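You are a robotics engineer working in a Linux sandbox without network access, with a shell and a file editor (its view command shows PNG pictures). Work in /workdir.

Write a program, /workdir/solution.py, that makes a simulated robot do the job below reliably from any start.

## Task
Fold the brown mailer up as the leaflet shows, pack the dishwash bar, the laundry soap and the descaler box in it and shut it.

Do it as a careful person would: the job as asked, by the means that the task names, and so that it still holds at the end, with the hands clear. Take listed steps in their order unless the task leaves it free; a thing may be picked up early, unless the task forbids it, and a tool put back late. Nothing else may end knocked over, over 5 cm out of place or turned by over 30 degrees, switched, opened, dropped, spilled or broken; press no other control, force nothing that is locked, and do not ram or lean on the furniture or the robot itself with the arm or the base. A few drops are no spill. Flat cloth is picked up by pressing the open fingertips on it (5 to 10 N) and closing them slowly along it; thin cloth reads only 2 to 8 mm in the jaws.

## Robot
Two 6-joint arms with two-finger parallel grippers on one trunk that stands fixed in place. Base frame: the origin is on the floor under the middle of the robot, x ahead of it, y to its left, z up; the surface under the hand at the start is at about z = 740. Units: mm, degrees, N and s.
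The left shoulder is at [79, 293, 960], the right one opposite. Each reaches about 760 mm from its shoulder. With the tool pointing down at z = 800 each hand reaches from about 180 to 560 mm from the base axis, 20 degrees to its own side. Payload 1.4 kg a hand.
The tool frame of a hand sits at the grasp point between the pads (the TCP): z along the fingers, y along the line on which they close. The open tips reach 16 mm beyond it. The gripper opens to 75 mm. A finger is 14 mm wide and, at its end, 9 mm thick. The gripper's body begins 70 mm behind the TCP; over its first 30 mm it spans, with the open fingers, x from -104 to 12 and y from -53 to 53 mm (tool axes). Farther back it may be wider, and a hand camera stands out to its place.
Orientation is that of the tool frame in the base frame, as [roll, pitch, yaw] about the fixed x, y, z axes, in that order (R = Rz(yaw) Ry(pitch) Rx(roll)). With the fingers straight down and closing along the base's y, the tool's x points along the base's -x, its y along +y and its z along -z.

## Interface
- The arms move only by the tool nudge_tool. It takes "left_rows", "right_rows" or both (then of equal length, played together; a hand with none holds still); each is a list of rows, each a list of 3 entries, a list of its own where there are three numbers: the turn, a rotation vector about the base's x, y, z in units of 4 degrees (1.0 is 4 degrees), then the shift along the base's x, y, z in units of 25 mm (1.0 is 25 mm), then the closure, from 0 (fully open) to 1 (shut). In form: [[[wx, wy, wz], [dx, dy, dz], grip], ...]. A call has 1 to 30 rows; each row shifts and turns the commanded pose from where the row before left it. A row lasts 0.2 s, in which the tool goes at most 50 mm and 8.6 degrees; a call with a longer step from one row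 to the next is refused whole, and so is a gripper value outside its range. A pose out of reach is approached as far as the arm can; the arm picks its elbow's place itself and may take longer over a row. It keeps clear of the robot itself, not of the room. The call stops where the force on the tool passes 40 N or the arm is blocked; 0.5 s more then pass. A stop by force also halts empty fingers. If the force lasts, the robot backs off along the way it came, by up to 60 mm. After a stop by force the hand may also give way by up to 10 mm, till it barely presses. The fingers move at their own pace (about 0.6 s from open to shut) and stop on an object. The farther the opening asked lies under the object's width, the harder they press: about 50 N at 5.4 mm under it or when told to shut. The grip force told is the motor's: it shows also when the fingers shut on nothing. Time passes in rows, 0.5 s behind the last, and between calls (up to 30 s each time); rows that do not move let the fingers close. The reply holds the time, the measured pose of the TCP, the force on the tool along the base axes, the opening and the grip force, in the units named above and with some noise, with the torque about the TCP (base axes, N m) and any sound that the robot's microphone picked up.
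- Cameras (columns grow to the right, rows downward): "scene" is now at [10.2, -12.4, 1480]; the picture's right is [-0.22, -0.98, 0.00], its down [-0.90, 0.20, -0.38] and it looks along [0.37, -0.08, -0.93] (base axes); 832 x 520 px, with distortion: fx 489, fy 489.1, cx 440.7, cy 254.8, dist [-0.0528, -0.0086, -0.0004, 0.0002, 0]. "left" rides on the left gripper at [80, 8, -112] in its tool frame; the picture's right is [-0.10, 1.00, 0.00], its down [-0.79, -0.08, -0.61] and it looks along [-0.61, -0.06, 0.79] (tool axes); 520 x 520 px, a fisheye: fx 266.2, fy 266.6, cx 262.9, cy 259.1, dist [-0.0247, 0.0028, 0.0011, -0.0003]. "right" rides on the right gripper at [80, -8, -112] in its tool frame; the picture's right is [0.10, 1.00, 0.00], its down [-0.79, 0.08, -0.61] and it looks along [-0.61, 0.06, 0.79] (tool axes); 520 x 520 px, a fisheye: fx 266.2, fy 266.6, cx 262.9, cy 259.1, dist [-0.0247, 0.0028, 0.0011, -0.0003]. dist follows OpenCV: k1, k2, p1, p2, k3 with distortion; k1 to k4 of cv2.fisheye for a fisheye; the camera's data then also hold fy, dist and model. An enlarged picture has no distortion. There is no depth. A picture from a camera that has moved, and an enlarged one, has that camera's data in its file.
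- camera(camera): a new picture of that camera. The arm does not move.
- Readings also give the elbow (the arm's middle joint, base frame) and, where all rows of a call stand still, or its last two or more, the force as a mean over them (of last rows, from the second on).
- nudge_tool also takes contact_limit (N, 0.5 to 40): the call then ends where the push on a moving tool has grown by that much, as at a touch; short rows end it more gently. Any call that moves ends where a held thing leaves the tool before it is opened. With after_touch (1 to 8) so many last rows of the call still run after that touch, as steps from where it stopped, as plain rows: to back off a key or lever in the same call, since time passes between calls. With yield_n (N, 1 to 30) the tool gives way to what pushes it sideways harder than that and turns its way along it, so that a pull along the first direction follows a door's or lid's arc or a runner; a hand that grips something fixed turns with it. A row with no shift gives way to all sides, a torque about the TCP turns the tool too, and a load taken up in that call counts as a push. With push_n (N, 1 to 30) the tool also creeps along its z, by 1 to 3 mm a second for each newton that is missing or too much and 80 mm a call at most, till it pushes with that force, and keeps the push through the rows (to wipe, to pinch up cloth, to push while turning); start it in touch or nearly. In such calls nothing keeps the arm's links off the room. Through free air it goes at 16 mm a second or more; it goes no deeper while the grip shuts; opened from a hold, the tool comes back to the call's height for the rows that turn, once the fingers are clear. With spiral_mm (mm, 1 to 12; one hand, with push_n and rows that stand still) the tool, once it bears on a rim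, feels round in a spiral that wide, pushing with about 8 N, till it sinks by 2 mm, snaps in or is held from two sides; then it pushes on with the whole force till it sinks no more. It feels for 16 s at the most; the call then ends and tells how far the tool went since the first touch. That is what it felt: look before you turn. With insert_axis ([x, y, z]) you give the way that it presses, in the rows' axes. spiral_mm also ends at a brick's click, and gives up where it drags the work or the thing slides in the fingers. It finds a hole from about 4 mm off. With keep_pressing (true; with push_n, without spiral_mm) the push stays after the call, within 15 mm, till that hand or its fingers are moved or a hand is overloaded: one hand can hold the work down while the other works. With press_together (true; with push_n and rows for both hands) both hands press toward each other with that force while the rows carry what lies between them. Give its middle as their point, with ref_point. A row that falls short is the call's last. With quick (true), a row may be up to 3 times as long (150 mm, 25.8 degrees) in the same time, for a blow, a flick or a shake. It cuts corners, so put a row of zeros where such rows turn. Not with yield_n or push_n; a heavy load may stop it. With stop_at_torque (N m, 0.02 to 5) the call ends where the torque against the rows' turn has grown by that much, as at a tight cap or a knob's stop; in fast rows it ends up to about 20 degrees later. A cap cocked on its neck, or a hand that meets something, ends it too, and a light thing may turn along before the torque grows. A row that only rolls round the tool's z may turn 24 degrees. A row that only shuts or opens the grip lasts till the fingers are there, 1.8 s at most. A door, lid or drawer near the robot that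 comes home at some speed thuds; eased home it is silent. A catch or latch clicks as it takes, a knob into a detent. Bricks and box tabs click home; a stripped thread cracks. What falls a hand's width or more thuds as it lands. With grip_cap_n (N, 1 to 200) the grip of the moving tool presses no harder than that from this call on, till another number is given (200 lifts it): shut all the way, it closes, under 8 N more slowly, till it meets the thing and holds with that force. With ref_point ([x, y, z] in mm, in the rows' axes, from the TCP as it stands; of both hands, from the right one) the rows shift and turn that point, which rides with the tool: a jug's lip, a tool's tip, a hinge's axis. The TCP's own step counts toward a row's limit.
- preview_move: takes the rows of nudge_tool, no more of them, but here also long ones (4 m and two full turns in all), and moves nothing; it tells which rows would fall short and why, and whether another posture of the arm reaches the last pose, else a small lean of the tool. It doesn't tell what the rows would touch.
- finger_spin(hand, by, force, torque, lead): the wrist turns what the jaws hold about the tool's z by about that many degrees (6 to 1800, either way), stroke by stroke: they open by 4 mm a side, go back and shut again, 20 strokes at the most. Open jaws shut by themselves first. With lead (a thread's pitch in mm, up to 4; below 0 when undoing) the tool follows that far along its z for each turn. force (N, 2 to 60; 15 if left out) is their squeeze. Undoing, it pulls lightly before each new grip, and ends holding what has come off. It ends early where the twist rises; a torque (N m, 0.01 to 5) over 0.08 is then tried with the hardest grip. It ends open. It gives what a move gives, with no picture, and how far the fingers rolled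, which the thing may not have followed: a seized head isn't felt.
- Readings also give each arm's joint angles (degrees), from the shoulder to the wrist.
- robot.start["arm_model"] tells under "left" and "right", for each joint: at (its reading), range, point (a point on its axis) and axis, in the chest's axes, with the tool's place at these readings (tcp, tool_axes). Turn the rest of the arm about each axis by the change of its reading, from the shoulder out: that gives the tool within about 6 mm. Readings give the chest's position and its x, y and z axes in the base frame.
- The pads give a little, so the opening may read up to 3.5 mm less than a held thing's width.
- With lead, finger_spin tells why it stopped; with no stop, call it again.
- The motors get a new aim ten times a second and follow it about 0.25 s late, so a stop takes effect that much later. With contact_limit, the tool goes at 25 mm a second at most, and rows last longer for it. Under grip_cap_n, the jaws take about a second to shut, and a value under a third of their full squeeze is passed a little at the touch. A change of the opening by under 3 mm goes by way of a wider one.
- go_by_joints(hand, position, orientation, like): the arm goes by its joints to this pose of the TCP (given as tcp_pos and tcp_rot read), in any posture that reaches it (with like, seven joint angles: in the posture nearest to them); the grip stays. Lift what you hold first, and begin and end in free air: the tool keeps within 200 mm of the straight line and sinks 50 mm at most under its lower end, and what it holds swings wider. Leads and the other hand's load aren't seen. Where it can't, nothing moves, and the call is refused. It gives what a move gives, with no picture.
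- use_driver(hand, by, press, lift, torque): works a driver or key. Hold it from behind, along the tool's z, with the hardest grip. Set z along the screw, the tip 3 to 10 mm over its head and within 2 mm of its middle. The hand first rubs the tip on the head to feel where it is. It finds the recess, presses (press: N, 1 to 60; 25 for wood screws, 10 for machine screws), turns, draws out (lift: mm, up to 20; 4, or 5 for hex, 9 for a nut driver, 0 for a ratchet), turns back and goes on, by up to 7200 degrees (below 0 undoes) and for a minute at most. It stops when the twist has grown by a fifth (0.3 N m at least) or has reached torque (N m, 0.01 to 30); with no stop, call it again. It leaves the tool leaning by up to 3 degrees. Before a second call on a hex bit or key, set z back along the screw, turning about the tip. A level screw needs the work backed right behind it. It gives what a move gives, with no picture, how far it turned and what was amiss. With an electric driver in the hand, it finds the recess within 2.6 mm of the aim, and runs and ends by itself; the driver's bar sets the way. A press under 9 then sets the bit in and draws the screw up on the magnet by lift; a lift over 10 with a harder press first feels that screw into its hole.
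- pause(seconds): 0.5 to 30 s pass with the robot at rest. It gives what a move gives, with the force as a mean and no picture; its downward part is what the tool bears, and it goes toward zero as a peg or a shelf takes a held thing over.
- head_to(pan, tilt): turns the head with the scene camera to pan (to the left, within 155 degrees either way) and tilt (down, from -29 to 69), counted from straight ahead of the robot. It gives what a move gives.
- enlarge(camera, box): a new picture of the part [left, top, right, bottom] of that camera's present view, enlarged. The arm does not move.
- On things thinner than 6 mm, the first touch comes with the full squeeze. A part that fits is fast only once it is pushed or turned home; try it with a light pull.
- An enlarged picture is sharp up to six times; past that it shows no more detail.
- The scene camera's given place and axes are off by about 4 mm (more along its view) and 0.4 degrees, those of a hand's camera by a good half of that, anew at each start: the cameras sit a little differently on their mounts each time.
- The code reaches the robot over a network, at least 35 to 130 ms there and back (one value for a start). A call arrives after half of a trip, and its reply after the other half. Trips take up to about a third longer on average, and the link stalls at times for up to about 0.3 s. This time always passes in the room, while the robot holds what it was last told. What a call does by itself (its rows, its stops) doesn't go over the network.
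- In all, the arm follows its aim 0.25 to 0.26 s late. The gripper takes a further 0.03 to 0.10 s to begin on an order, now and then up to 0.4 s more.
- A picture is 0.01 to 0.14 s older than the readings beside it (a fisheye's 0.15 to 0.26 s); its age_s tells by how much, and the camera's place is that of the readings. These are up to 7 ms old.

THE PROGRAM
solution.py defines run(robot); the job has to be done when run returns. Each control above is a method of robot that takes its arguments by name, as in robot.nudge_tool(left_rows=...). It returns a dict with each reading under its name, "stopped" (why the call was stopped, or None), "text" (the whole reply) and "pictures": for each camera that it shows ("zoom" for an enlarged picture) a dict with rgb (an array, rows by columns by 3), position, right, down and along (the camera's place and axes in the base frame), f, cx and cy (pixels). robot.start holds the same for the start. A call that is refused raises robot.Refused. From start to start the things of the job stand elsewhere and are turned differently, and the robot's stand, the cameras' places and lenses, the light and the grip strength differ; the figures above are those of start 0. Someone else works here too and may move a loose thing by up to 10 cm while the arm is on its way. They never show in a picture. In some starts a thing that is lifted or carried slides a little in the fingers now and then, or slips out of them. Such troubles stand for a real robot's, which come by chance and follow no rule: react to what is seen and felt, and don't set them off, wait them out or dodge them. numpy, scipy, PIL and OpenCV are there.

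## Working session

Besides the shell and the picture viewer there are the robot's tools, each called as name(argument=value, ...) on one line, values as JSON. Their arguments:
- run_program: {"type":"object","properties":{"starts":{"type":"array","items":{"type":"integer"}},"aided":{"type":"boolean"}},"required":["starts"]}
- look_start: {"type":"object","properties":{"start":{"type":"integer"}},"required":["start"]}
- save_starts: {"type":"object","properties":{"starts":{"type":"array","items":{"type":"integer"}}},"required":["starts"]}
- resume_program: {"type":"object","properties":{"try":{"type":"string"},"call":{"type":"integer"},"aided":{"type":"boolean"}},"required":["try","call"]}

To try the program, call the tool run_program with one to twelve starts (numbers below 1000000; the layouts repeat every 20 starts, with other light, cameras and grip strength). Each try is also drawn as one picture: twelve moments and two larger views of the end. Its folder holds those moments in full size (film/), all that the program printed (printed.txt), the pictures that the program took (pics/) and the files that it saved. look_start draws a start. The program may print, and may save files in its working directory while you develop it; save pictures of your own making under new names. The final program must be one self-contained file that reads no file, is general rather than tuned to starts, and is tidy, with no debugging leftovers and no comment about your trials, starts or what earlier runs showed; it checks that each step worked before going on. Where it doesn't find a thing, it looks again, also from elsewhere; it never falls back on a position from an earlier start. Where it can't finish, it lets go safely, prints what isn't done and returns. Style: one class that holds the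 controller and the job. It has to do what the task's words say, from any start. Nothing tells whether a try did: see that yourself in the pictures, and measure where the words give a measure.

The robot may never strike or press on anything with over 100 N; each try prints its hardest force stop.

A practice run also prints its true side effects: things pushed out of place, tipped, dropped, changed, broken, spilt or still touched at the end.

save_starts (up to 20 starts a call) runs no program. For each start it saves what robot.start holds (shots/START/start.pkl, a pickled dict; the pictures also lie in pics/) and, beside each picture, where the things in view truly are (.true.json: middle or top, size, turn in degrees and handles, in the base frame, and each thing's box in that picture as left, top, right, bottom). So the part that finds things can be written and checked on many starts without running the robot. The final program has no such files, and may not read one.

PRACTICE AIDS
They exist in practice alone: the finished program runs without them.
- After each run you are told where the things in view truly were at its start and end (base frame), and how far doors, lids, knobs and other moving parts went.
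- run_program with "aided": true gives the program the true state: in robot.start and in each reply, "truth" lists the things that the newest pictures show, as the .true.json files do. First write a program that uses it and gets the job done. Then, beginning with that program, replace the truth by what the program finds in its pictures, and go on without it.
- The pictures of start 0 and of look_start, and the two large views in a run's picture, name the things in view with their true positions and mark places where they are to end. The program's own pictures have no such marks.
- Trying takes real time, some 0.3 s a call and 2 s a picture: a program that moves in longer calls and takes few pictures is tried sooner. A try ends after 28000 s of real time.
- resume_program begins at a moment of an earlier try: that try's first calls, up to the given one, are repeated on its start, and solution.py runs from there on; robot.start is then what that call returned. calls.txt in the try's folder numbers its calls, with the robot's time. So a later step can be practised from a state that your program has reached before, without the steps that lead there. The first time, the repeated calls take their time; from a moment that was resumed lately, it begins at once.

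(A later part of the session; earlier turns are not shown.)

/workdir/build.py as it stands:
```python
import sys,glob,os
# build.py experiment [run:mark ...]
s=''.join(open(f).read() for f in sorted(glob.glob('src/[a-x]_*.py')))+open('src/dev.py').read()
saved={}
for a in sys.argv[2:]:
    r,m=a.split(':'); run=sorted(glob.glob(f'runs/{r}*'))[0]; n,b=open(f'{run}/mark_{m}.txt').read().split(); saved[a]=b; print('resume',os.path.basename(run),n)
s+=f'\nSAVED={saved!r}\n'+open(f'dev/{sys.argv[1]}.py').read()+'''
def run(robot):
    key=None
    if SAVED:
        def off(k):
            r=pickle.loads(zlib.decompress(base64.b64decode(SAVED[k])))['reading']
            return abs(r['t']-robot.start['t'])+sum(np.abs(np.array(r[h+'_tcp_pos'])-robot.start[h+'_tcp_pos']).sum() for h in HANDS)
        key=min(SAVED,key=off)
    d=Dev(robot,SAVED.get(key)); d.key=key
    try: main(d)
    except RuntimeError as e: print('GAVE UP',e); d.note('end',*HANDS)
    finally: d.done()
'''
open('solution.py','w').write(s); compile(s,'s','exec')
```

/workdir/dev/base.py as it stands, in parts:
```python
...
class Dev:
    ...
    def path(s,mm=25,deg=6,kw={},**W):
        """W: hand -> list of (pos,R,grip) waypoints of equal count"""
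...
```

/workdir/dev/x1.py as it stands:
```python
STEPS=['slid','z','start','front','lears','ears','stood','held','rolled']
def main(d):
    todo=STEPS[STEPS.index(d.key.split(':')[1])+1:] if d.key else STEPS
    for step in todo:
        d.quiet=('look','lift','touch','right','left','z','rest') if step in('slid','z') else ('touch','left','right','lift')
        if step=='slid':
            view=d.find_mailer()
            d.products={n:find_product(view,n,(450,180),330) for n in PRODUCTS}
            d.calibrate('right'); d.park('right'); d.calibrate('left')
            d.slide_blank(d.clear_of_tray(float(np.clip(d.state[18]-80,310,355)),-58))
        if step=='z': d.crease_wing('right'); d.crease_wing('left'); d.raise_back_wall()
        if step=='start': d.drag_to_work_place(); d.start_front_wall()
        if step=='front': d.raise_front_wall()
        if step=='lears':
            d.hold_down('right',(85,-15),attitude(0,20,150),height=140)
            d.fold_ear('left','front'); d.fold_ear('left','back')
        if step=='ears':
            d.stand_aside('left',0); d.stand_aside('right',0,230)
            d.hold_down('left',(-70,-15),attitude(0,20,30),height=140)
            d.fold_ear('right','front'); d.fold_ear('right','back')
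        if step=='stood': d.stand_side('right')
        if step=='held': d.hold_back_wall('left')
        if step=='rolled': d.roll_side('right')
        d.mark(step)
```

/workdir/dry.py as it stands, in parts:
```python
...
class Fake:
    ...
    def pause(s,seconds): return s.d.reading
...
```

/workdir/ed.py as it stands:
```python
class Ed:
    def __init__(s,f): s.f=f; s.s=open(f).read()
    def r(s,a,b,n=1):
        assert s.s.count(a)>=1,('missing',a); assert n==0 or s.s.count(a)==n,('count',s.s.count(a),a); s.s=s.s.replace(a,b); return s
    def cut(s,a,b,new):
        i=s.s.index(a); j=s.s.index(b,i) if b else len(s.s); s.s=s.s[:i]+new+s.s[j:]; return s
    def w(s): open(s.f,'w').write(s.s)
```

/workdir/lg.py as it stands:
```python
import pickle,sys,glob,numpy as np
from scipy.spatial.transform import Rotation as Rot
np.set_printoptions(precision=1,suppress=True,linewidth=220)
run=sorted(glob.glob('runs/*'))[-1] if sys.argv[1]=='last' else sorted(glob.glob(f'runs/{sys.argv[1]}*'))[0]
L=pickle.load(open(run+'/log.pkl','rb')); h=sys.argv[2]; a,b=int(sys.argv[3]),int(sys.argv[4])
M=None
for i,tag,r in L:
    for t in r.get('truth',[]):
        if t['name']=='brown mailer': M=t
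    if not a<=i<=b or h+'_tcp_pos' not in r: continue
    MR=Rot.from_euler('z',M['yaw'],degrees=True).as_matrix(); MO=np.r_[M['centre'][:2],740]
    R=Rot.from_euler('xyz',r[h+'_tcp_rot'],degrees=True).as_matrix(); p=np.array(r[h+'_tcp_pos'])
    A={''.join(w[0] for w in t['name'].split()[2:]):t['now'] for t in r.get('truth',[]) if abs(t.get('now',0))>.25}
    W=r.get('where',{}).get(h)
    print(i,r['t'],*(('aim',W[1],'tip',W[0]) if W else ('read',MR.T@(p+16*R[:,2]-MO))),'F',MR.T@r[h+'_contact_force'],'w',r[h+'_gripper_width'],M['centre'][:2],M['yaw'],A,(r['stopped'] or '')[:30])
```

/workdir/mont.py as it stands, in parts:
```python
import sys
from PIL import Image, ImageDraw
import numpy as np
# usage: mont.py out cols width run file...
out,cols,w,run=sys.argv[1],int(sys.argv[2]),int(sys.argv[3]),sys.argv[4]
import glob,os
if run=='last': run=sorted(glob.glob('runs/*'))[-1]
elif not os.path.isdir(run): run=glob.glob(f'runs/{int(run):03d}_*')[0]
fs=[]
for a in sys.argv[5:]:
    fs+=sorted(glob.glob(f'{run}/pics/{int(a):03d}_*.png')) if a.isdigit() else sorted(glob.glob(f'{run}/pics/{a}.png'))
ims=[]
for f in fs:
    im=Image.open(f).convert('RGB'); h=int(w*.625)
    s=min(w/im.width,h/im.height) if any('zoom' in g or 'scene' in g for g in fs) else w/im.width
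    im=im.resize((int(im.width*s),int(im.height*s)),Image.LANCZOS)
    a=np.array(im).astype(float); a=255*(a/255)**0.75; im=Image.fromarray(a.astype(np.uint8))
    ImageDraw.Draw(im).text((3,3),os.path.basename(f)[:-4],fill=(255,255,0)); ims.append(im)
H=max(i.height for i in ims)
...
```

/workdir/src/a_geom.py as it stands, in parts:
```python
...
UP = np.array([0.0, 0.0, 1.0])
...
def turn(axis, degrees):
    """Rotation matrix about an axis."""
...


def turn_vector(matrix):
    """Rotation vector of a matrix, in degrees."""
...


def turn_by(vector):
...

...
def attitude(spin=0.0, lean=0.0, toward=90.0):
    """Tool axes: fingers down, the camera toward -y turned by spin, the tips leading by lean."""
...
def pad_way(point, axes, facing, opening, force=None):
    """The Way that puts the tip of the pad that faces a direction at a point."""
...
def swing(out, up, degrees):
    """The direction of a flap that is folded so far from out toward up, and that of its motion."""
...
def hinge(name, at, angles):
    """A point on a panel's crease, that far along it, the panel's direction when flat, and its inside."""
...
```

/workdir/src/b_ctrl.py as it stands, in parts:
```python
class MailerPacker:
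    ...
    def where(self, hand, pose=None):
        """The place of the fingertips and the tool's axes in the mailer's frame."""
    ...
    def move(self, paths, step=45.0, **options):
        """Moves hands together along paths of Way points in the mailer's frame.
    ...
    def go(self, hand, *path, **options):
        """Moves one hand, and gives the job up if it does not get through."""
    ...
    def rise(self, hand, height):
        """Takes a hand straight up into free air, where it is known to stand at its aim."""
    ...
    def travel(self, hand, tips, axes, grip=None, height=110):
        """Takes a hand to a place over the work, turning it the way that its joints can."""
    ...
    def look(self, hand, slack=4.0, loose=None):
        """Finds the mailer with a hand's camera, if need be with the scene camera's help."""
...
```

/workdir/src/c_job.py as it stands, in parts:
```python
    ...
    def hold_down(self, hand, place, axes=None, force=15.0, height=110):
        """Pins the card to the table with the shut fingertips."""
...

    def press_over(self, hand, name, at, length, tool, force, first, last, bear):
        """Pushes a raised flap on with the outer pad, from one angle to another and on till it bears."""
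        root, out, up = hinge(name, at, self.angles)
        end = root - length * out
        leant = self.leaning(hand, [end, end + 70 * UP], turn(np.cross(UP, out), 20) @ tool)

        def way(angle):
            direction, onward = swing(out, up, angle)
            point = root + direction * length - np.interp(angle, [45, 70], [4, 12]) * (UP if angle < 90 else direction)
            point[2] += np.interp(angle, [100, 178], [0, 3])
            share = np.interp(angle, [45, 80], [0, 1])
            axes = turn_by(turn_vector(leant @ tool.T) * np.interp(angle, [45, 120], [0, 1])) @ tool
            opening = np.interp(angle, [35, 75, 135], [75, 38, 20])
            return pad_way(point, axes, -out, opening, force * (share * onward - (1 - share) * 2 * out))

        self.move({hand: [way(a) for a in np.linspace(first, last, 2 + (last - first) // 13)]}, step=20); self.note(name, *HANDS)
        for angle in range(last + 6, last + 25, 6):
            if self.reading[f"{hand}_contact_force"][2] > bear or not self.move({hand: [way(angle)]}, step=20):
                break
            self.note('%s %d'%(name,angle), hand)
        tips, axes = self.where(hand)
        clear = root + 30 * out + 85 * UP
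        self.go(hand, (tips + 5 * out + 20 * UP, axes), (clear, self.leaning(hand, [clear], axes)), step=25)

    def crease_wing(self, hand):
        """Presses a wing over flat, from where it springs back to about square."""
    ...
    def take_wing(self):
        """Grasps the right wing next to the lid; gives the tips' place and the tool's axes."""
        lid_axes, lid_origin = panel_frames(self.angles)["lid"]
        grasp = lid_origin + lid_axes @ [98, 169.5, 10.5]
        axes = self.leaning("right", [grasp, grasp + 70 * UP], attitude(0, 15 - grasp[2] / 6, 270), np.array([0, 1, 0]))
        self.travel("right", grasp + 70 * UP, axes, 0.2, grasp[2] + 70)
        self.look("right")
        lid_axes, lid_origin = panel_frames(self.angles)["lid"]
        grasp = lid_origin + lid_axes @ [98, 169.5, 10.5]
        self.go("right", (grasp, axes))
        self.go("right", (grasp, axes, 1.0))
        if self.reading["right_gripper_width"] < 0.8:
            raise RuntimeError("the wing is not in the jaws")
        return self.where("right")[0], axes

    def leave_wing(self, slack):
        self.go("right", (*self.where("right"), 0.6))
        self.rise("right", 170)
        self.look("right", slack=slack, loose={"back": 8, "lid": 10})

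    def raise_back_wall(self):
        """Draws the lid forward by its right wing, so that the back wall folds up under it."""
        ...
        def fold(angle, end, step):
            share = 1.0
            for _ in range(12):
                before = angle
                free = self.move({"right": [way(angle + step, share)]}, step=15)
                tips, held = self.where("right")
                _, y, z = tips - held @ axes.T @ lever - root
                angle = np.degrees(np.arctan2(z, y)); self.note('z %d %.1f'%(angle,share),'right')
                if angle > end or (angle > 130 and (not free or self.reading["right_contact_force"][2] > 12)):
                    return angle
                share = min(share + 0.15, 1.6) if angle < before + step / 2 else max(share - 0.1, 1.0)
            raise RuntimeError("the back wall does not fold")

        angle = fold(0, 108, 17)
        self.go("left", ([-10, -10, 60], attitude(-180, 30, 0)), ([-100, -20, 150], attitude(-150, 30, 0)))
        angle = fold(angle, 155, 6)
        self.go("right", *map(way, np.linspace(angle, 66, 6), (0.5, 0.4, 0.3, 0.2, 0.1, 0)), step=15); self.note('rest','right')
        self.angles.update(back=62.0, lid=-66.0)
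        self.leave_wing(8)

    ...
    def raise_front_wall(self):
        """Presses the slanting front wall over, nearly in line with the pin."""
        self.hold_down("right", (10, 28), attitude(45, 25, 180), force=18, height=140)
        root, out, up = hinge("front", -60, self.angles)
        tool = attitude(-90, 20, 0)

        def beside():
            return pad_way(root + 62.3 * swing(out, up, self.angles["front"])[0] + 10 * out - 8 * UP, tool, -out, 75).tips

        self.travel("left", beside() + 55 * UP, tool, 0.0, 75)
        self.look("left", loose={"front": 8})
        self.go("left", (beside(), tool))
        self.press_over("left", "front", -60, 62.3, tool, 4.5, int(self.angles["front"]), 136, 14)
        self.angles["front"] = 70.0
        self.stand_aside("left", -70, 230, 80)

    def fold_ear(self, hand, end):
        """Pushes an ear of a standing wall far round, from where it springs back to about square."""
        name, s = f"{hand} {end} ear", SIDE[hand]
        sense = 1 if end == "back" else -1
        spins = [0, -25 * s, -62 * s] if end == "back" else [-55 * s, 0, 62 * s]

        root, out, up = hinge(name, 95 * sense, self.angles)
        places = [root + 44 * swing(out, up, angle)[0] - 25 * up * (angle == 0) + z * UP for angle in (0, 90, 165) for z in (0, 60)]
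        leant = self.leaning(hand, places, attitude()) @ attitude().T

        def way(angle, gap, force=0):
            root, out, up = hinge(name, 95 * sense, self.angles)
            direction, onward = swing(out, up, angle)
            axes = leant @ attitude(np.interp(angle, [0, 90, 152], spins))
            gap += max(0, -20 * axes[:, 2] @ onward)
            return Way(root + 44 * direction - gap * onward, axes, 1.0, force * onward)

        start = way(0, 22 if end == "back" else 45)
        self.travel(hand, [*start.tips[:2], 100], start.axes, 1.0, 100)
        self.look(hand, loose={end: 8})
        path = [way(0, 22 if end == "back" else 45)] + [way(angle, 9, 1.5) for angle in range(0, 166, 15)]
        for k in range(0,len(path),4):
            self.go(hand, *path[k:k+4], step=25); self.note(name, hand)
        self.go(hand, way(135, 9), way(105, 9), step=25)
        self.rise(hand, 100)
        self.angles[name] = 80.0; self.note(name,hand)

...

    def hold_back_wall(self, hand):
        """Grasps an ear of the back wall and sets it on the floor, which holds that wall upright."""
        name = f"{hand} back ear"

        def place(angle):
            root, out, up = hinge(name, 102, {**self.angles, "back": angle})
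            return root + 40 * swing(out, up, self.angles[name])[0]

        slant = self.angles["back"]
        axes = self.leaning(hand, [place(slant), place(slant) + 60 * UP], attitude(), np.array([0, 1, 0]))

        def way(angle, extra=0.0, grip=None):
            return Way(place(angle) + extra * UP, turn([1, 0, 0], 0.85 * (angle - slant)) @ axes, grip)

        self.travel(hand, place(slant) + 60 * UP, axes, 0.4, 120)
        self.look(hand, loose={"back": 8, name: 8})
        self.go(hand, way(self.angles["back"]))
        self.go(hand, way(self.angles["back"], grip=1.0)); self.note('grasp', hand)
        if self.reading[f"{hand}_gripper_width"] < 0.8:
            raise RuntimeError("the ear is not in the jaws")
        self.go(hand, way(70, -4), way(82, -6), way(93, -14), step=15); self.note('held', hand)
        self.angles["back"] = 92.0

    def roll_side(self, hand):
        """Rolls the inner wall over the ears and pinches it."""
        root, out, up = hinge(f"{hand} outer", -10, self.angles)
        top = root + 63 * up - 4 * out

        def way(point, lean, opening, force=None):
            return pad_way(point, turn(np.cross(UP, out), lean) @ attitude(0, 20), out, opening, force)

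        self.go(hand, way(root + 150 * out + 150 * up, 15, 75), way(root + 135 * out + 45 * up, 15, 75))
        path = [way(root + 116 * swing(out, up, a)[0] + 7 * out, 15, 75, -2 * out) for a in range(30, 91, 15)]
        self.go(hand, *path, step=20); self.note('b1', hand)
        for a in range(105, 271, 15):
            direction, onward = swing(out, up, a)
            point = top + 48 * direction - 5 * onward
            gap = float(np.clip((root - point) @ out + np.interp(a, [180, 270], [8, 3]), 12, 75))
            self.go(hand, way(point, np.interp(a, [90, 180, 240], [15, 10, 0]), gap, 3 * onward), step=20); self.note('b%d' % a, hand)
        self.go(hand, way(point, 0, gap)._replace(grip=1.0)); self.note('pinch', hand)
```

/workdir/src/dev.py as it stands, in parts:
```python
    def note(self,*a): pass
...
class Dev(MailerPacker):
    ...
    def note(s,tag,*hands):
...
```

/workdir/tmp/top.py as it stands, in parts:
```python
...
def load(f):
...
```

View /workdir/runs/056_start17/film.png

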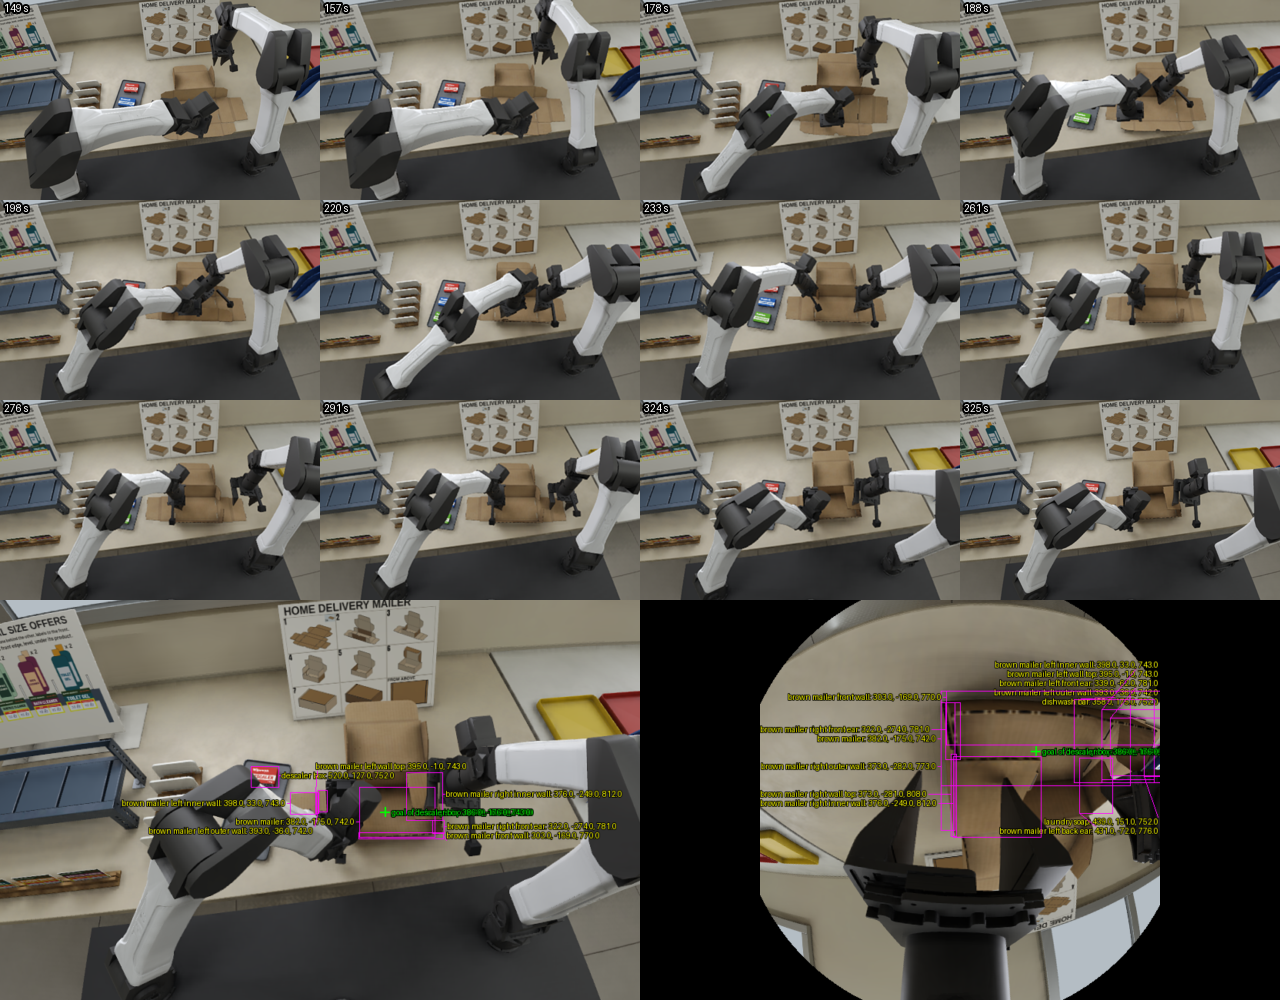

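```bash
cd /workdir && cat > dev/x2.py <<'E'
def main(d):
    d.quiet=('touch','look')
    d.hold_down("right", (10, 28), attitude(45, 25, 180), force=18, height=140)
    root, out, up = hinge("front", -60, d.angles)
    tool = attitude(-90, 20, 0)
    b=lambda: pad_way(root + 62.3 * swing(out, up, d.angles["front"])[0] + 10 * out - 8 * UP, tool, -out, 75).tips
    d.travel("left", b() + 55 * UP, tool, 0.0, 75); d.look("left", loose={"front": 8}); d.go("left", (b(), tool))
    leant = turn(np.cross(UP, out), 20) @ tool
    def way(angle,force=4.5,depth=12):
        direction, onward = swing(out, up, angle)
        point = root + direction * 62.3 - np.interp(angle, [45, 70], [4, depth]) * (UP if angle < 90 else direction)
        point[2] += np.interp(angle, [100, 178], [0, 3])
        share = np.interp(angle, [45, 80], [0, 1])
        axes = turn_by(turn_vector(leant @ tool.T) * np.interp(angle, [45, 120], [0, 1])) @ tool
        return pad_way(point, axes, -out, np.interp(angle, [35, 75, 135], [75, 38, 20]), force * (share * onward - (1 - share) * 2 * out))
    d.go('left',*[way(a) for a in range(26,137,11)],step=20); d.note('a','left')
    d.robot.pause(seconds=20)
    d.go('left',*[way(a,0) for a in (120,100,80,60)],step=20); d.note('rest after dwell','left')
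    d.go('left',*[way(a) for a in (80,100,120,136)],step=20)
    for a,f in ((142,10),(148,15),(152,19),(156,23),(160,26),(163,29),(166,32),(169,35)):
        ok=d.move({'left':[way(a,f,10)]},step=20); d.note('p%d'%a,'left')
        if not ok or d.reading['left_contact_force'][2]>33: break
    d.go('left',*[way(a,0) for a in (140,120,100,80,60)],step=20); d.note('rest','left')
    d.robot.pause(seconds=20); d.rise('left',80); d.note('later','left')
E
python3 build.py x2 056_start17:start
```

```text
resume 056_start17 139
```

resume_program(try="056_start17", call=139, aided=true)

```text
start 17: the program ran to its end; ended at 250 s after 22 calls; force stops 0; side effects: parcel is still touched; picture: runs/057_start17/film.png
truly, at the start (base frame, mm): brown mailer middle [333.0, -169.0, 741.0], turned -89.0 degrees; dishwash bar middle [358.0, 175.0, 752.0], turned -110.0 degrees; brown mailer inside top [337.0, -169.0, 743.0], turned -89.0 degrees; laundry soap middle [439.0, 151.0, 752.0], turned -107.0 degrees; descaler box middle [520.0, 127.0, 752.0], turned -103.0 degrees; brown mailer back wall middle [431.0, -168.0, 741.0], turned to -0.0 degrees (shut 90.0, open 0.0); brown mailer front wall middle [235.0, -170.0, 741.0], turned to 0.0 degrees (shut 90.0, open 0.0); brown mailer right outer wall middle [334.0, -309.0, 741.0], turned to 0.0 degrees (shut 90.0, open 0.0); brown mailer right back ear middle [431.0, -303.0, 741.0], turned to 0.0 degrees (shut 90.0, open 0.0); brown mailer right wall top middle [335.0, -344.0, 741.0], turned to 0.0 degrees (shut 90.0, open 0.0); brown mailer left outer wall middle [331.0, -29.0, 741.0], turned to 0.0 degrees (shut 90.0, open 0.0); brown mailer right front ear middle [238.0, -305.0, 741.0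], turned to 0.0 degrees (shut 90.0, open 0.0); brown mailer left inner wall middle [330.0, 40.0, 741.0], turned to 0.0 degrees (shut 90.0, open 0.0); brown mailer left back ear middle [428.0, -33.0, 741.0], turned to 0.0 degrees (shut 90.0, open 0.0); brown mailer lid middle [527.0, -167.0, 741.0], turned to -0.0 degrees (shut 90.0, open 0.0); brown mailer left wall top middle [331.0, 6.0, 741.0], turned to 0.0 degrees (shut 90.0, open 0.0)
truly, at the end (base frame, mm): brown mailer middle [366.0, -179.0, 741.0], turned -100.0 degrees; dishwash bar middle [358.0, 175.0, 752.0], turned -110.0 degrees; brown mailer inside top [370.0, -180.0, 743.0], turned -100.0 degrees; laundry soap middle [439.0, 151.0, 752.0], turned -107.0 degrees; descaler box middle [520.0, 127.0, 752.0], turned -103.0 degrees; brown mailer back wall middle [449.0, -193.0, 768.0], turned to 57.2 degrees (shut 90.0, open 0.0); brown mailer front wall middle [302.0, -168.0, 773.0], turned to 93.0 degrees (shut 90.0, open 0.0); brown mailer left front ear middle [305.0, -39.0, 773.0], turned to -40.8 degrees (shut 90.0, open 0.0); brown mailer right outer wall middle [342.0, -317.0, 742.0], turned to 0.2 degrees (shut 90.0, open 0.0); brown mailer right back ear middle [425.0, -326.0, 767.0], turned to -0.7 degrees (shut 90.0, open 0.0); brown mailer left outer wall middle [390.0, -41.0, 742.0], turned to 0.0 degrees (shut 90.0, open 0.0); brown mailer lid middle [528.0, -207.0, 782.0], turned to -68.3 degrees (shut 90.0, open 0.0); brown mailer right front ear middle [261.0, -290.0, 773.0], turned to -40.8 degrees (shut 90.0, open 0.0); brown mailer right wall top middle [337.0, -351.0, 742.0], turned to -0.2 degrees (shut 90.0, open 0.0); brown mailer left wall top middle [396.0, -7.0, 742.0],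 turned to 0.4 degrees (shut 90.0, open 0.0); brown mailer right lid wing middle [518.0, -303.0, 805.0], turned to 90.3 degrees (shut 90.0, open 0.0)
truly, parts that move: brown mailer back wall turns from 90 (shut) to 0 (open) degrees: -0 at the start, -0 to 63.5 on the way, 57.2 at the end; brown mailer front wall turns from 90 (shut) to 0 (open) degrees: 0 at the start, 0 to 161.6 on the way, 93 at the end; brown mailer right outer wall turns from 90 (shut) to 0 (open) degrees: 0 at the start, 0 to 0.5 on the way, 0.2 at the end; brown mailer right back ear turns from 90 (shut) to 0 (open) degrees: 0 at the start, -0.7 to 0 on the way, -0.7 at the end; brown mailer right wall top turns from 90 (shut) to 0 (open) degrees: 0 at the start, -0.2 to 0 on the way, -0.2 at the end; brown mailer left outer wall turns from 90 (shut) to 0 (open) degrees: 0 at the start, 0 to 2 on the way, 0 at the end; brown mailer right front ear turns from 90 (shut) to 0 (open) degrees: 0 at the start, -78.8 to 0 on the way, -40.8 at the end; brown mailer left inner wall turns from 90 (shut) to 0 (open) degrees: 0 at the start, 0 to 0.3 on the way, 0.3 at the end
147 a l:-60,-25,40 lag2,-9,-1 F-3,-5,3 w20.4 lfe=0 low=0 l=-68 fw=128 bw=57 M=(366,-179,-100,0)
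149 rest after dwell l:-60,-73,50 lag0,-1,1 F-4,-3,0 w52.2 fw=76
151 p142 l:-60,-15,39 lag6,-7,2 F-1,-7,8 w20.2 lfe=-6 fw=138 rfe=-6
152 p148 l:-60,-12,34 lag12,-7,6 F-2,-8,14 w20.2 lfe=-16 fw=143 rfe=-16
153 p152 l:-61,-11,31 lag16,-3,10 F1,-6,16 w20.0 lfe=-27 fw=147 rfe=-27
154 p156 l:-61,-9,26 lag21,2,13 F-2,-6,18 w20.0 lfe=-50 fw=154 rfe=-50
155 p160 l:-61,-8,20 lag26,10,16 F1,-6,17 w20.0 lfe=-75 fw=160 rfe=-75
156 p163 l:-61,-8,19 lag31,16,22 F-1,-7,23 w19.8 lfe=-77 fw=161 rfe=-77
157 p166 l:-64,-11,14 lag34,21,25 F2,-5,27 w19.6 lfe=-79 rfe=-79
158 p169 l:-65,-13,10 lag38,28,28 F1,-5,28 w19.5 fw=162
159 rest l:-59,-72,48 lag1,-1,-1 F-2,-1,0 w52.0 lfe=-41 fw=93 rfe=-41
161 later l:-59,-73,77 lag0,-1,-3 F1,1,-2 w52.0
```

```bash
cd /workdir && python3 - <<'E'
from ed import Ed
e=Ed('dev/x2.py')
e.cut("    d.robot.pause(seconds=20)\n    d.go('left',*[way(a,0) for a in (120",None,'''    for a,f,t in ((142,9,0),(142,9,5),(142,9,10),(142,9,15),(142,9,30),(142,9,60),(142,9,120),(148,14,30)):
        d.go('left',*[way(k) for k in (120,136)],way(a,f),step=20); m=d.a('front wall'); e=d.a('left front ear')
        while t>0: d.robot.pause(seconds=min(t,30)); t-=30
        d.go('left',*[way(k,0) for k in (120,100,80,60)],step=20); print(d.reading['t'],'max',m,'ear',e,'rest',d.a('front wall'),d.a('left front ear'))
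        d.go('left',*[way(k) for k in (80,100)],step=20)
    d.go('left',*[way(k,0) for k in (80,60)],step=20); d.rise('left',80)
    for k in range(4): d.robot.pause(seconds=30)
    d.robot.camera(camera='left'); print('later',d.a('front wall'))
''')
e.w()
E
python3 build.py x2 056_start17:start
```

```text
resume 056_start17 139
```

resume_program(try="056_start17", call=139, aided=true)

```text
start 17: the program ran to its end; ended at 628 s after 50 calls; force stops 0; side effects: parcel is still touched; picture: runs/058_start17/film.png
truly, at the start (base frame, mm): brown mailer middle [333.0, -169.0, 741.0], turned -89.0 degrees; dishwash bar middle [358.0, 175.0, 752.0], turned -110.0 degrees; brown mailer inside top [337.0, -169.0, 743.0], turned -89.0 degrees; laundry soap middle [439.0, 151.0, 752.0], turned -107.0 degrees; descaler box middle [520.0, 127.0, 752.0], turned -103.0 degrees; brown mailer back wall middle [431.0, -168.0, 741.0], turned to -0.0 degrees (shut 90.0, open 0.0); brown mailer front wall middle [235.0, -170.0, 741.0], turned to 0.0 degrees (shut 90.0, open 0.0); brown mailer right outer wall middle [334.0, -309.0, 741.0], turned to 0.0 degrees (shut 90.0, open 0.0); brown mailer right back ear middle [431.0, -303.0, 741.0], turned to 0.0 degrees (shut 90.0, open 0.0); brown mailer right wall top middle [335.0, -344.0, 741.0], turned to 0.0 degrees (shut 90.0, open 0.0); brown mailer left outer wall middle [331.0, -29.0, 741.0], turned to 0.0 degrees (shut 90.0, open 0.0); brown mailer right front ear middle [238.0, -305.0, 741.0], turned to 0.0 degrees (shut 90.0, open 0.0); brown mailer left inner wall middle [330.0, 40.0, 741.0], turned to 0.0 degrees (shut 90.0, open 0.0); brown mailer left back ear middle [428.0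, -33.0, 741.0], turned to 0.0 degrees (shut 90.0, open 0.0); brown mailer lid middle [527.0, -167.0, 741.0], turned to -0.0 degrees (shut 90.0, open 0.0); brown mailer left wall top middle [331.0, 6.0, 741.0], turned to 0.0 degrees (shut 90.0, open 0.0)
truly, at the end (base frame, mm): brown mailer middle [367.0, -178.0, 741.0], turned -101.0 degrees; dishwash bar middle [358.0, 175.0, 752.0], turned -110.0 degrees; brown mailer inside top [370.0, -179.0, 743.0], turned -101.0 degrees; laundry soap middle [439.0, 151.0, 752.0], turned -107.0 degrees; descaler box middle [520.0, 127.0, 752.0], turned -103.0 degrees; brown mailer back wall middle [449.0, -193.0, 768.0], turned to 57.1 degrees (shut 90.0, open 0.0); brown mailer front wall middle [299.0, -165.0, 773.0], turned to 86.2 degrees (shut 90.0, open 0.0); brown mailer left front ear middle [319.0, -32.0, 771.0], turned to -9.8 degrees (shut 90.0, open 0.0); brown mailer right outer wall middle [341.0, -316.0, 742.0], turned to 0.1 degrees (shut 90.0, open 0.0); brown mailer right back ear middle [423.0, -326.0, 767.0], turned to -0.5 degrees (shut 90.0, open 0.0); brown mailer left outer wall middle [392.0, -40.0, 741.0], turned to 0.0 degrees (shut 90.0, open 0.0); brown mailer lid middle [528.0, -208.0, 782.0], turned to -68.3 degrees (shut 90.0, open 0.0); brown mailer right front ear middle [269.0, -296.0, 771.0], turned to -9.8 degrees (shut 90.0, open 0.0); brown mailer right wall top middle [334.0, -350.0, 742.0], turned to -0.1 degrees (shut 90.0, open 0.0); brown mailer left wall top middle [399.0, -6.0, 742.0], turned to 0.2 degrees (shut 90.0, open 0.0); brown mailer left back ear middle [473.0, -61.0, 767.0], turned to -0.6 degrees (shut 90.0, open 0.0)
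truly, parts that move: brown mailer back wall turns from 90 (shut) to 0 (open) degrees: -0 at the start, -0 to 57.4 on the way, 57.1 at the end; brown mailer front wall turns from 90 (shut) to 0 (open) degrees: 0 at the start, 0 to 144.7 on the way, 86.2 at the end; brown mailer right outer wall turns from 90 (shut) to 0 (open) degrees: 0 at the start, 0 to 0.2 on the way, 0.1 at the end; brown mailer right back ear turns from 90 (shut) to 0 (open) degrees: 0 at the start, -0.7 to 0 on the way, -0.5 at the end; brown mailer right wall top turns from 90 (shut) to 0 (open) degrees: 0 at the start, -0.2 to 0 on the way, -0.1 at the end; brown mailer left outer wall turns from 90 (shut) to 0 (open) degrees: 0 at the start, 0 to 0.6 on the way, 0 at the end; brown mailer right front ear turns from 90 (shut) to 0 (open) degrees: 0 at the start, -23.3 to 0 on the way, -9.8 at the end; brown mailer left inner wall turns from 90 (shut) to 0 (open) degrees: 0 at the start, 0 to 0.3 on the way, 0.3 at the end
147 a l:-60,-24,40 lag3,-8,-1 F-1,-4,3 w20.4 lfe=0 low=0 l=-68 fw=131 bw=57 M=(366,-179,-99,0)
198.9 max 136.8 ear -3.3 rest 69.8 -1.0
208.4 max 138.7 ear -6.8 rest 81.4 -0.8
223.0 max 138.4 ear -6.4 rest 82.6 -0.8
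242.5 max 139.2 ear -7.5 rest 83.7 -0.7
277.0 max 138.2 ear -5.9 rest 83.7 -0.8
342.1 max 138.2 ear -6.1 rest 83.7 -0.7
468.2 max 138.5 ear -6.5 rest 83.7 -0.8
502.7 max 140.9 ear -10.5 rest 86.3 -9.9
later 86.2
```

```bash
cd /workdir && cat > tmp/edit1.py <<'E'
import sys; sys.path.insert(0,'/workdir')
from ed import Ed
e=Ed('src/c_job.py')
e.r('''    def press_over(self, hand, name, at, length, tool, force, first, last, bear):
        """Pushes a raised flap on with the outer pad, from one angle to another and on till it bears."""''','''    def dwell(self, seconds=8):
        """A crease that is held for a while springs back less."""
        self.reading = self.robot.pause(seconds=seconds)

    def press_over(self, hand, name, at, length, tool, force, first, last, bear, dwell=0):
        """Pushes a raised flap on with the outer pad, from one angle to another and on till it bears."""''')
e.r('''            return pad_way(point, axes, -out, opening, force * (share * onward - (1 - share) * 2 * out))''','''            push = force + 0.5 * max(angle - last, 0) * (dwell > 0)
            return pad_way(point, axes, -out, opening, push * (share * onward - (1 - share) * 2 * out))''')
e.r('''        for angle in range(last + 6, last + 25, 6):''','''        for angle in range(last + 5, last + 31, 5):''')
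e.r('''        tips, axes = self.where(hand)
        clear = root + 30 * out + 85 * UP''','''        if dwell:
            self.dwell(dwell)
        tips, axes = self.where(hand)
        clear = root + 30 * out + 85 * UP''')
e.r('''int(self.angles["front"]), 136, 14)
        self.angles["front"] = 70.0''','''int(self.angles["front"]), 136, 15, 8)
        self.angles.update({"front": 88.0, "left front ear": -15.0, "right front ear": -15.0})''')
e.r("[98, 169.5, 10.5]","[98, 158, 9]",2)
e.r('''                if angle > end or (angle > 130 and (not free or self.reading["right_contact_force"][2] > 12)):''','''                if angle > end or (angle > 130 and (not free or self.reading["right_contact_force"][2] > 20)):''')
e.r('''        angle = fold(angle, 155, 6)
        self.go("right", *map(way, np.linspace(angle, 66, 6), (0.5, 0.4, 0.3, 0.2, 0.1, 0)), step=15); self.note('rest','right')
        self.angles.update(back=62.0, lid=-66.0)''','''        angle = fold(angle, 155, 6)
        self.dwell()
        self.go("right", *map(way, np.linspace(angle, 88, 6), (0.5, 0.4, 0.3, 0.2, 0.1, 0)), step=15); self.note('rest','right')
        self.angles.update({"back": 84.0, "lid": -78.0, "left back ear": -12.0, "right back ear": -12.0})''')
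e.r("        self.rise(\"right\", 170)","        self.rise(\"right\", 170)")
e.r('''        start = way(0, 22 if end == "back" else 45)''','''        first = int(min(self.angles.get(name, 0), 0))
        start = way(first, 22 if end == "back" else 30)''')
e.r('''        path = [way(0, 22 if end == "back" else 45)] + [way(angle, 9, 1.5) for angle in range(0, 166, 15)]''','''        path = [way(first, 22 if end == "back" else 30)] + [way(angle, 9, 1.5) for angle in np.linspace(first, 165, 13)]''')
e.cut("    def hold_back_wall","    def roll_side","")
e.w()
e=Ed('dev/x1.py')
e.r("'stood','held','rolled'","'stood','rolled'").r("        if step=='held': d.hold_back_wall('left')\n","")
e.r("'slid','z'","'slid','wings','z'",1+1) if 0 else None
e.r("STEPS=['slid','z',","STEPS=['slid','wings','z',").r("if step in('slid','z')","if step in('slid','wings')")
e.r("        if step=='z': d.crease_wing('right'); d.crease_wing('left'); d.raise_back_wall()","        if step=='wings': d.crease_wing('right'); d.crease_wing('left')\n        if step=='z': d.raise_back_wall()")
e.r("else ('touch','left','right','lift')","else ('touch','left','right','lift','floor','carry')")
e.w()
E
python3 tmp/edit1.py && python3 build.py x1 054_start17:slid && python3 dry.py 24 && python3 build.py x1 054_start17:slid
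```

```text
resume 054_start17 38
dry 054_start17:slid
  mark wings 109.7
  mark z 142.1
  mark start 174.1
  mark front 193.9
  mark lears 223.3
  mark ears 255.9
  mark stood 276.7
  mark rolled 292.1
resume 054_start17 38
```

resume_program(try="054_start17", call=38, aided=true)

```text
start 17: the program ran to its end; ended at 270 s after 149 calls; force stops 0; side effects: parcel is still touched; parcel right front ear is still touched; parcel left back ear is still touched; picture: runs/059_start17/film.png
truly, at the start (base frame, mm): brown mailer middle [333.0, -169.0, 741.0], turned -89.0 degrees; dishwash bar middle [358.0, 175.0, 752.0], turned -110.0 degrees; brown mailer inside top [337.0, -169.0, 743.0], turned -89.0 degrees; laundry soap middle [439.0, 151.0, 752.0], turned -107.0 degrees; descaler box middle [520.0, 127.0, 752.0], turned -103.0 degrees; brown mailer back wall middle [431.0, -168.0, 741.0], turned to -0.0 degrees (shut 90.0, open 0.0); brown mailer front wall middle [235.0, -170.0, 741.0], turned to 0.0 degrees (shut 90.0, open 0.0); brown mailer right outer wall middle [334.0, -309.0, 741.0], turned to 0.0 degrees (shut 90.0, open 0.0); brown mailer right back ear middle [431.0, -303.0, 741.0], turned to 0.0 degrees (shut 90.0, open 0.0); brown mailer right wall top middle [335.0, -344.0, 741.0], turned to 0.0 degrees (shut 90.0, open 0.0); brown mailer left outer wall middle [331.0, -29.0, 741.0], turned to 0.0 degrees (shut 90.0, open 0.0); brown mailer right front ear middle [238.0, -305.0, 741.0], turned to 0.0 degrees (shut 90.0, open 0.0); brown mailer left inner wall middle [330.0, 40.0, 741.0], turned to 0.0 degrees (shut 90.0, open 0.0); brown mailer left back ear middle [428.0, -33.0, 741.0], turned to 0.0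 degrees (shut 90.0, open 0.0); brown mailer lid middle [527.0, -167.0, 741.0], turned to -0.0 degrees (shut 90.0, open 0.0); brown mailer left wall top middle [331.0, 6.0, 741.0], turned to 0.0 degrees (shut 90.0, open 0.0)
truly, at the end (base frame, mm): brown mailer middle [378.0, -180.0, 741.0], turned -107.0 degrees; dishwash bar middle [358.0, 175.0, 752.0], turned -110.0 degrees; brown mailer inside top [382.0, -181.0, 743.0], turned -107.0 degrees; laundry soap middle [439.0, 151.0, 752.0], turned -107.0 degrees; descaler box middle [520.0, 127.0, 752.0], turned -103.0 degrees; brown mailer right front ear middle [300.0, -241.0, 775.0], turned to 142.1 degrees (shut 90.0, open 0.0); brown mailer left front ear middle [366.0, -64.0, 778.0], turned to 85.1 degrees (shut 90.0, open 0.0); brown mailer left back ear middle [443.0, -91.0, 771.0], turned to 90.6 degrees (shut 90.0, open 0.0); brown mailer front wall middle [307.0, -158.0, 772.0], turned to 75.6 degrees (shut 90.0, open 0.0); brown mailer right outer wall middle [337.0, -314.0, 742.0], turned to 0.0 degrees (shut 90.0, open 0.0); brown mailer left outer wall middle [419.0, -46.0, 742.0], turned to 0.1 degrees (shut 90.0, open 0.0); brown mailer right wall top middle [327.0, -347.0, 742.0], turned to -0.0 degrees (shut 90.0, open 0.0); brown mailer back wall middle [441.0, -199.0, 773.0], turned to 90.8 degrees (shut 90.0, open 0.0); brown mailer left wall top middle [429.0, -13.0, 742.0], turned to 0.3 degrees (shut 90.0, open 0.0); brown mailer right back ear middle [410.0, -330.0, 772.0], turned to -16.8 degrees (shut 90.0, open 0.0); brown mailer right inner wall middle [317.0, -380.0, 742.0], turned to -0.0 degrees (shut 90.0, open 0.0)
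truly, parts that move: brown mailer back wall turns from 90 (shut) to 0 (open) degrees: -0 at the start, -0.1 to 152.6 on the way, 90.8 at the end; brown mailer front wall turns from 90 (shut) to 0 (open) degrees: 0 at the start, 0 to 141.6 on the way, 75.6 at the end; brown mailer right outer wall turns from 90 (shut) to 0 (open) degrees: 0 at the start, -0.1 to 0.4 on the way, 0 at the end; brown mailer right back ear turns from 90 (shut) to 0 (open) degrees: 0 at the start, -46 to 0.3 on the way, -16.8 at the end; brown mailer right wall top turns from 90 (shut) to 0 (open) degrees: 0 at the start, 0 to 0 on the way, -0 at the end; brown mailer left outer wall turns from 90 (shut) to 0 (open) degrees: 0 at the start, 0 to 2.4 on the way, 0.1 at the end; brown mailer right front ear turns from 90 (shut) to 0 (open) degrees: 0 at the start, -14 to 142.1 on the way, 142.1 at the end; brown mailer left inner wall turns from 90 (shut) to 0 (open) degrees: 0 at the start, 0 to 0.2 on the way, 0.2 at the end
18,-197,-64,0)
98 z 78 1.0 r:99,103,79 lag7,45,-2 F1,10,-5 w1.9 bw=71 l=-56 M=(317,-198,-65,0)
99 z 95 1.0 r:98,85,82 lag7,49,0 F1,9,4 w1.9 bw=87 l=-72
100 z 119 1.0 r:97,58,77 lag6,34,2 F1,5,5 w1.9 bw=113 l=-99
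102 z 144 1.0 r:91,23,68 lag1,8,3 F0,3,8 w1.9 rlw=89 bw=130 l=-114 M=(293,-203,-64,0)
103 z 158 1.0 r:90,11,53 lag3,21,11 F-2,-4,34 w2.0 lbe=-7 rbe=-7 rlw=88 bw=142 l=-123
105 rest r:97,94,80 lag-1,1,-2 F-1,-2,0 w2.0 lbe=-23 rbe=-23 rlw=89 bw=83 l=-82 M=(311,-204,-63,2)
  look 108 right 219 0.83 M 306,-206,-63 rw=90 lw=87 b=78 l=-82 lbe=-22 rbe=-23
MARK z 108 t 153.2 lbe=-23 rbe=-23 rlw=89 llw=60 bw=78 l=-82 M=(311,-204,-63,0)
  look 110 right 221 0.85 M 303,-207,-63 rw=89 lw=86 b=78 l=-82 lbe=-21 rbe=-23
  look 117 right 266 0.88 M 355,-180,-99 rw=90 lw=85 b=76 l=-79 lbe=-18 rbe=-19
  look 120 right 229 0.83 M 355,-179,-99 rw=90 lw=84 b=75 l=-79 lbe=-18 rbe=-18
  look 124 left 184 0.94 M 353,-183,-99 rw=91 lw=84 b=74 l=-78 lbe=-19 rbe=-18
  look 137 right 260 0.88 M 355,-186,-98 rw=90 lw=83 b=76 l=-79 lbe=-18 rbe=-18 f=25
MARK start 137 t 189.0 lbe=-17 rbe=-18 low=1 rlw=90 llw=60 bw=75 l=-78 fw=24 lfe=1 M=(363,-181,-99,0)
  look 143 left 114 0.82 M 354,-186,-98 rw=90 lw=83 b=74 l=-80 lbe=-18 rbe=-18 f=24
145 front l:-62,-28,40 lag1,-13,-1 F-2,-6,4 w20.3 r:12,32,4 lag-11,15,8 F0,3,14 w0.0 lbe=-16 rbe=-16 low=0 bw=73 l=-79 fw=121 M=(369,-181,-100,0)
146 front 141 l:-62,-24,37 lag3,-12,0 F-1,-6,7 w21.1 fw=127 lfe=0
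147 front 146 l:-61,-20,34 lag6,-10,3 F-3,-8,9 w22.4 fw=134
148 front 151 l:-62,-18,32 lag9,-8,7 F-3,-7,15 w22.6 fw=137 rfe=-4 lfe=-4
149 front 156 l:-62,-17,29 lag12,-5,12 F-1,-7,18 w22.9 fw=141 rfe=-12 lfe=-12
MARK front 152 t 218.3 lbe=-16 rbe=-16 rlw=90 llw=60 bw=73 l=-79 fw=84 rfe=-1 lfe=-1 M=(369,-181,-100,0)
  look 159 left 172 0.67 M 359,-188,-100 rw=90 lw=82 b=75 l=-80 lbe=-19 rbe=-18 f=90 lfe=-15 rfe=-15
  look 167 left 214 0.87 M 363,-191,-101 rw=91 lw=82 b=73 l=-79 lbe=-16 rbe=-16 f=90 lfe=80 rfe=-15
MARK lears 173 t 249.9 lbe=87 rbe=-17 rlw=90 llw=59 bw=74 l=-79 fw=83 rfe=-1 lfe=86 M=(368,-183,-101,0)
  look 183 right 187 0.66 M 370,-182,-106 rw=92 lw=82 b=85 l=-70 lbe=80 rbe=-15 f=94 lfe=80 rfe=-13
   SHORT 187 right hand out of reach, approached as far as the arm can: row 3 (row 3: the arm would meet the other arm; short by 12.0 mm and 2.0 degrees)
GAVE UP the right hand was stopped on its way
187 end l:-60,-22,3 lag17,13,15 F1,-3,12 w0.0 r:74,-36,27 lag0,0,0 F1,1,0 w0.0 lbe=91 bw=91 fw=76 rfe=142 lfe=85 M=(378,-180,-107,0)
```

```bash
cd /workdir && head -12 runs/059_start17/printed.txt | cut -c1-170; cat > tmp/q.py <<'E'
import pickle,sys,glob
L=pickle.load(open(sorted(glob.glob(f'runs/{sys.argv[1]}*'))[0]+'/log.pkl','rb')); last=None
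for i,k,r in L:
    v=[round(t['now']) for t in r.get('truth',[]) if t['name']=='brown mailer '+sys.argv[2]]
    if v and v!=last: print(i,v[0],end='; '); last=v
print()
E
python3 tmp/q.py 059 'left lid wing'; python3 tmp/q.py 059 'back wall'; python3 lg.py 059 left 174 182 | cut -c1-130;  python3 mont.py a 3 420 59 108 183
```

```text
   STOP 82 stopped in row 4 (left hand): the held thing left the tool; the commanded pose is now the measured one
MARK wings 83 t 112.4 rlw=96 llw=60 M=(319,-193,-63,0)
  look 91 right 162 0.81 M 314,-199,-63 rw=95 lw=87
94 z 15 1.0 r:98,153,32 lag1,13,-6 F2,6,-7 w1.9 rlw=91 bw=14 l=-7 M=(321,-197,-63,0)
95 z 29 1.0 r:99,146,50 lag2,22,-5 F1,7,-9 w1.9 rlw=90 bw=28 l=-15
96 z 44 1.0 r:99,135,61 lag4,31,-5 F2,7,-9 w1.9 rlw=91 bw=40 l=-27 M=(319,-197,-64,0)
97 z 62 1.0 r:99,119,72 lag6,38,-4 F2,9,-6 w1.9 bw=56 l=-43 M=(318,-197,-64,0)
98 z 78 1.0 r:99,103,79 lag7,45,-2 F1,10,-5 w1.9 bw=71 l=-56 M=(317,-198,-65,0)
99 z 95 1.0 r:98,85,82 lag7,49,0 F1,9,4 w1.9 bw=87 l=-72
100 z 119 1.0 r:97,58,77 lag6,34,2 F1,5,5 w1.9 bw=113 l=-99
102 z 144 1.0 r:91,23,68 lag1,8,3 F0,3,8 w1.9 rlw=89 bw=130 l=-114 M=(293,-203,-64,0)
103 z 158 1.0 r:90,11,53 lag3,21,11 F-2,-4,34 w2.0 lbe=-7 rbe=-7 rlw=88 bw=142 l=-123
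39 0; 74 18; 75 3; 76 2; 77 26; 78 7; 79 6; 80 32; 81 120; 82 87; 83 60; 153 59; 
39 0; 94 14; 95 28; 96 40; 97 56; 98 71; 99 87; 100 113; 101 110; 102 130; 103 142; 104 153; 105 83; 106 78; 113 75; 129 76; 130 79; 131 84; 132 76; 133 75; 139 74; 145 73; 155 74; 170 80; 171 73; 172 74; 179 89; 180 90; 184 91; 
174 250.9 aim [-103.    27.6  150. ] tip [-104.1   27.2  149.7] F [-0.2 -0.4 -2. ] w 0.0 [368.0, -183.0] -101.0 {'row': 0.4, 'rfe'
175 252.5 aim [-190.   -0.  150.] tip [-189.8   -0.4  152.2] F [-2.7 -4.4 -0.6] w 0.0 [368.0, -183.0] -101.0 {'row': 0.4, 'rfe': -
176 253.9 aim [-190.   -0.  150.] tip [-189.5   -0.4  152.3] F [-1.3 -2.8 -1.1] w 0.0 [367.0, -184.0] -101.0 {'rfe': -0.6, 'lbe': 
177 255.3 aim [-190.   -0.  150.] tip [-189.6   -0.3  152.3] F [-2.6 -3.  -1.3] w 0.0 [367.0, -184.0] -101.0 {'lbe': 86.5, 'lfe': 
178 257.1 aim [-70. -15.  17.] tip [-69.8 -15.7  19.2] F [-0.7  0.9  1. ] w 0.0 [367.0, -184.0] -101.0 {'lfe': 86.0, 'lbe': 86.5, 
179 258.1 aim [-70. -15.   0.] tip [-66.9 -11.6   6.7] F [ 1.3 -1.2  4.3] w 0.0 [379.0, -182.0] -106.0 {'lfe': 85.1, 'lbe': 92.4, 
180 259.1 aim [-90.3 -25.3  -9.4] tip [-71.4 -12.9   4.7] F [4.2 2.1 7.8] w 0.0 [378.0, -180.0] -107.0 {'lfe': 85.1, 'lbe': 91.1, 
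181 259.8 aim [-90.3 -25.3 -11.4] tip [-71.7 -13.2   3.5] F [ 2.4  0.7 12.2] w 0.0 [378.0, -180.0] -107.0 {'lfe': 85.1, 'lbe': 91.
182 262.3 aim [-90.6 -26.8 -11.5] tip [-71.7 -13.6   3.8] F [ 1.6 -1.1 11.6] w 0.0 [378.0, -180.0] -107.0 {'lfe': 85.1, 'lbe': 90.Traceback (most recent call last):
  File "/workdir/mont.py", line 19, in <module>
    H=max(i.height for i in ims)
ValueError: max() iterable argument is empty
```

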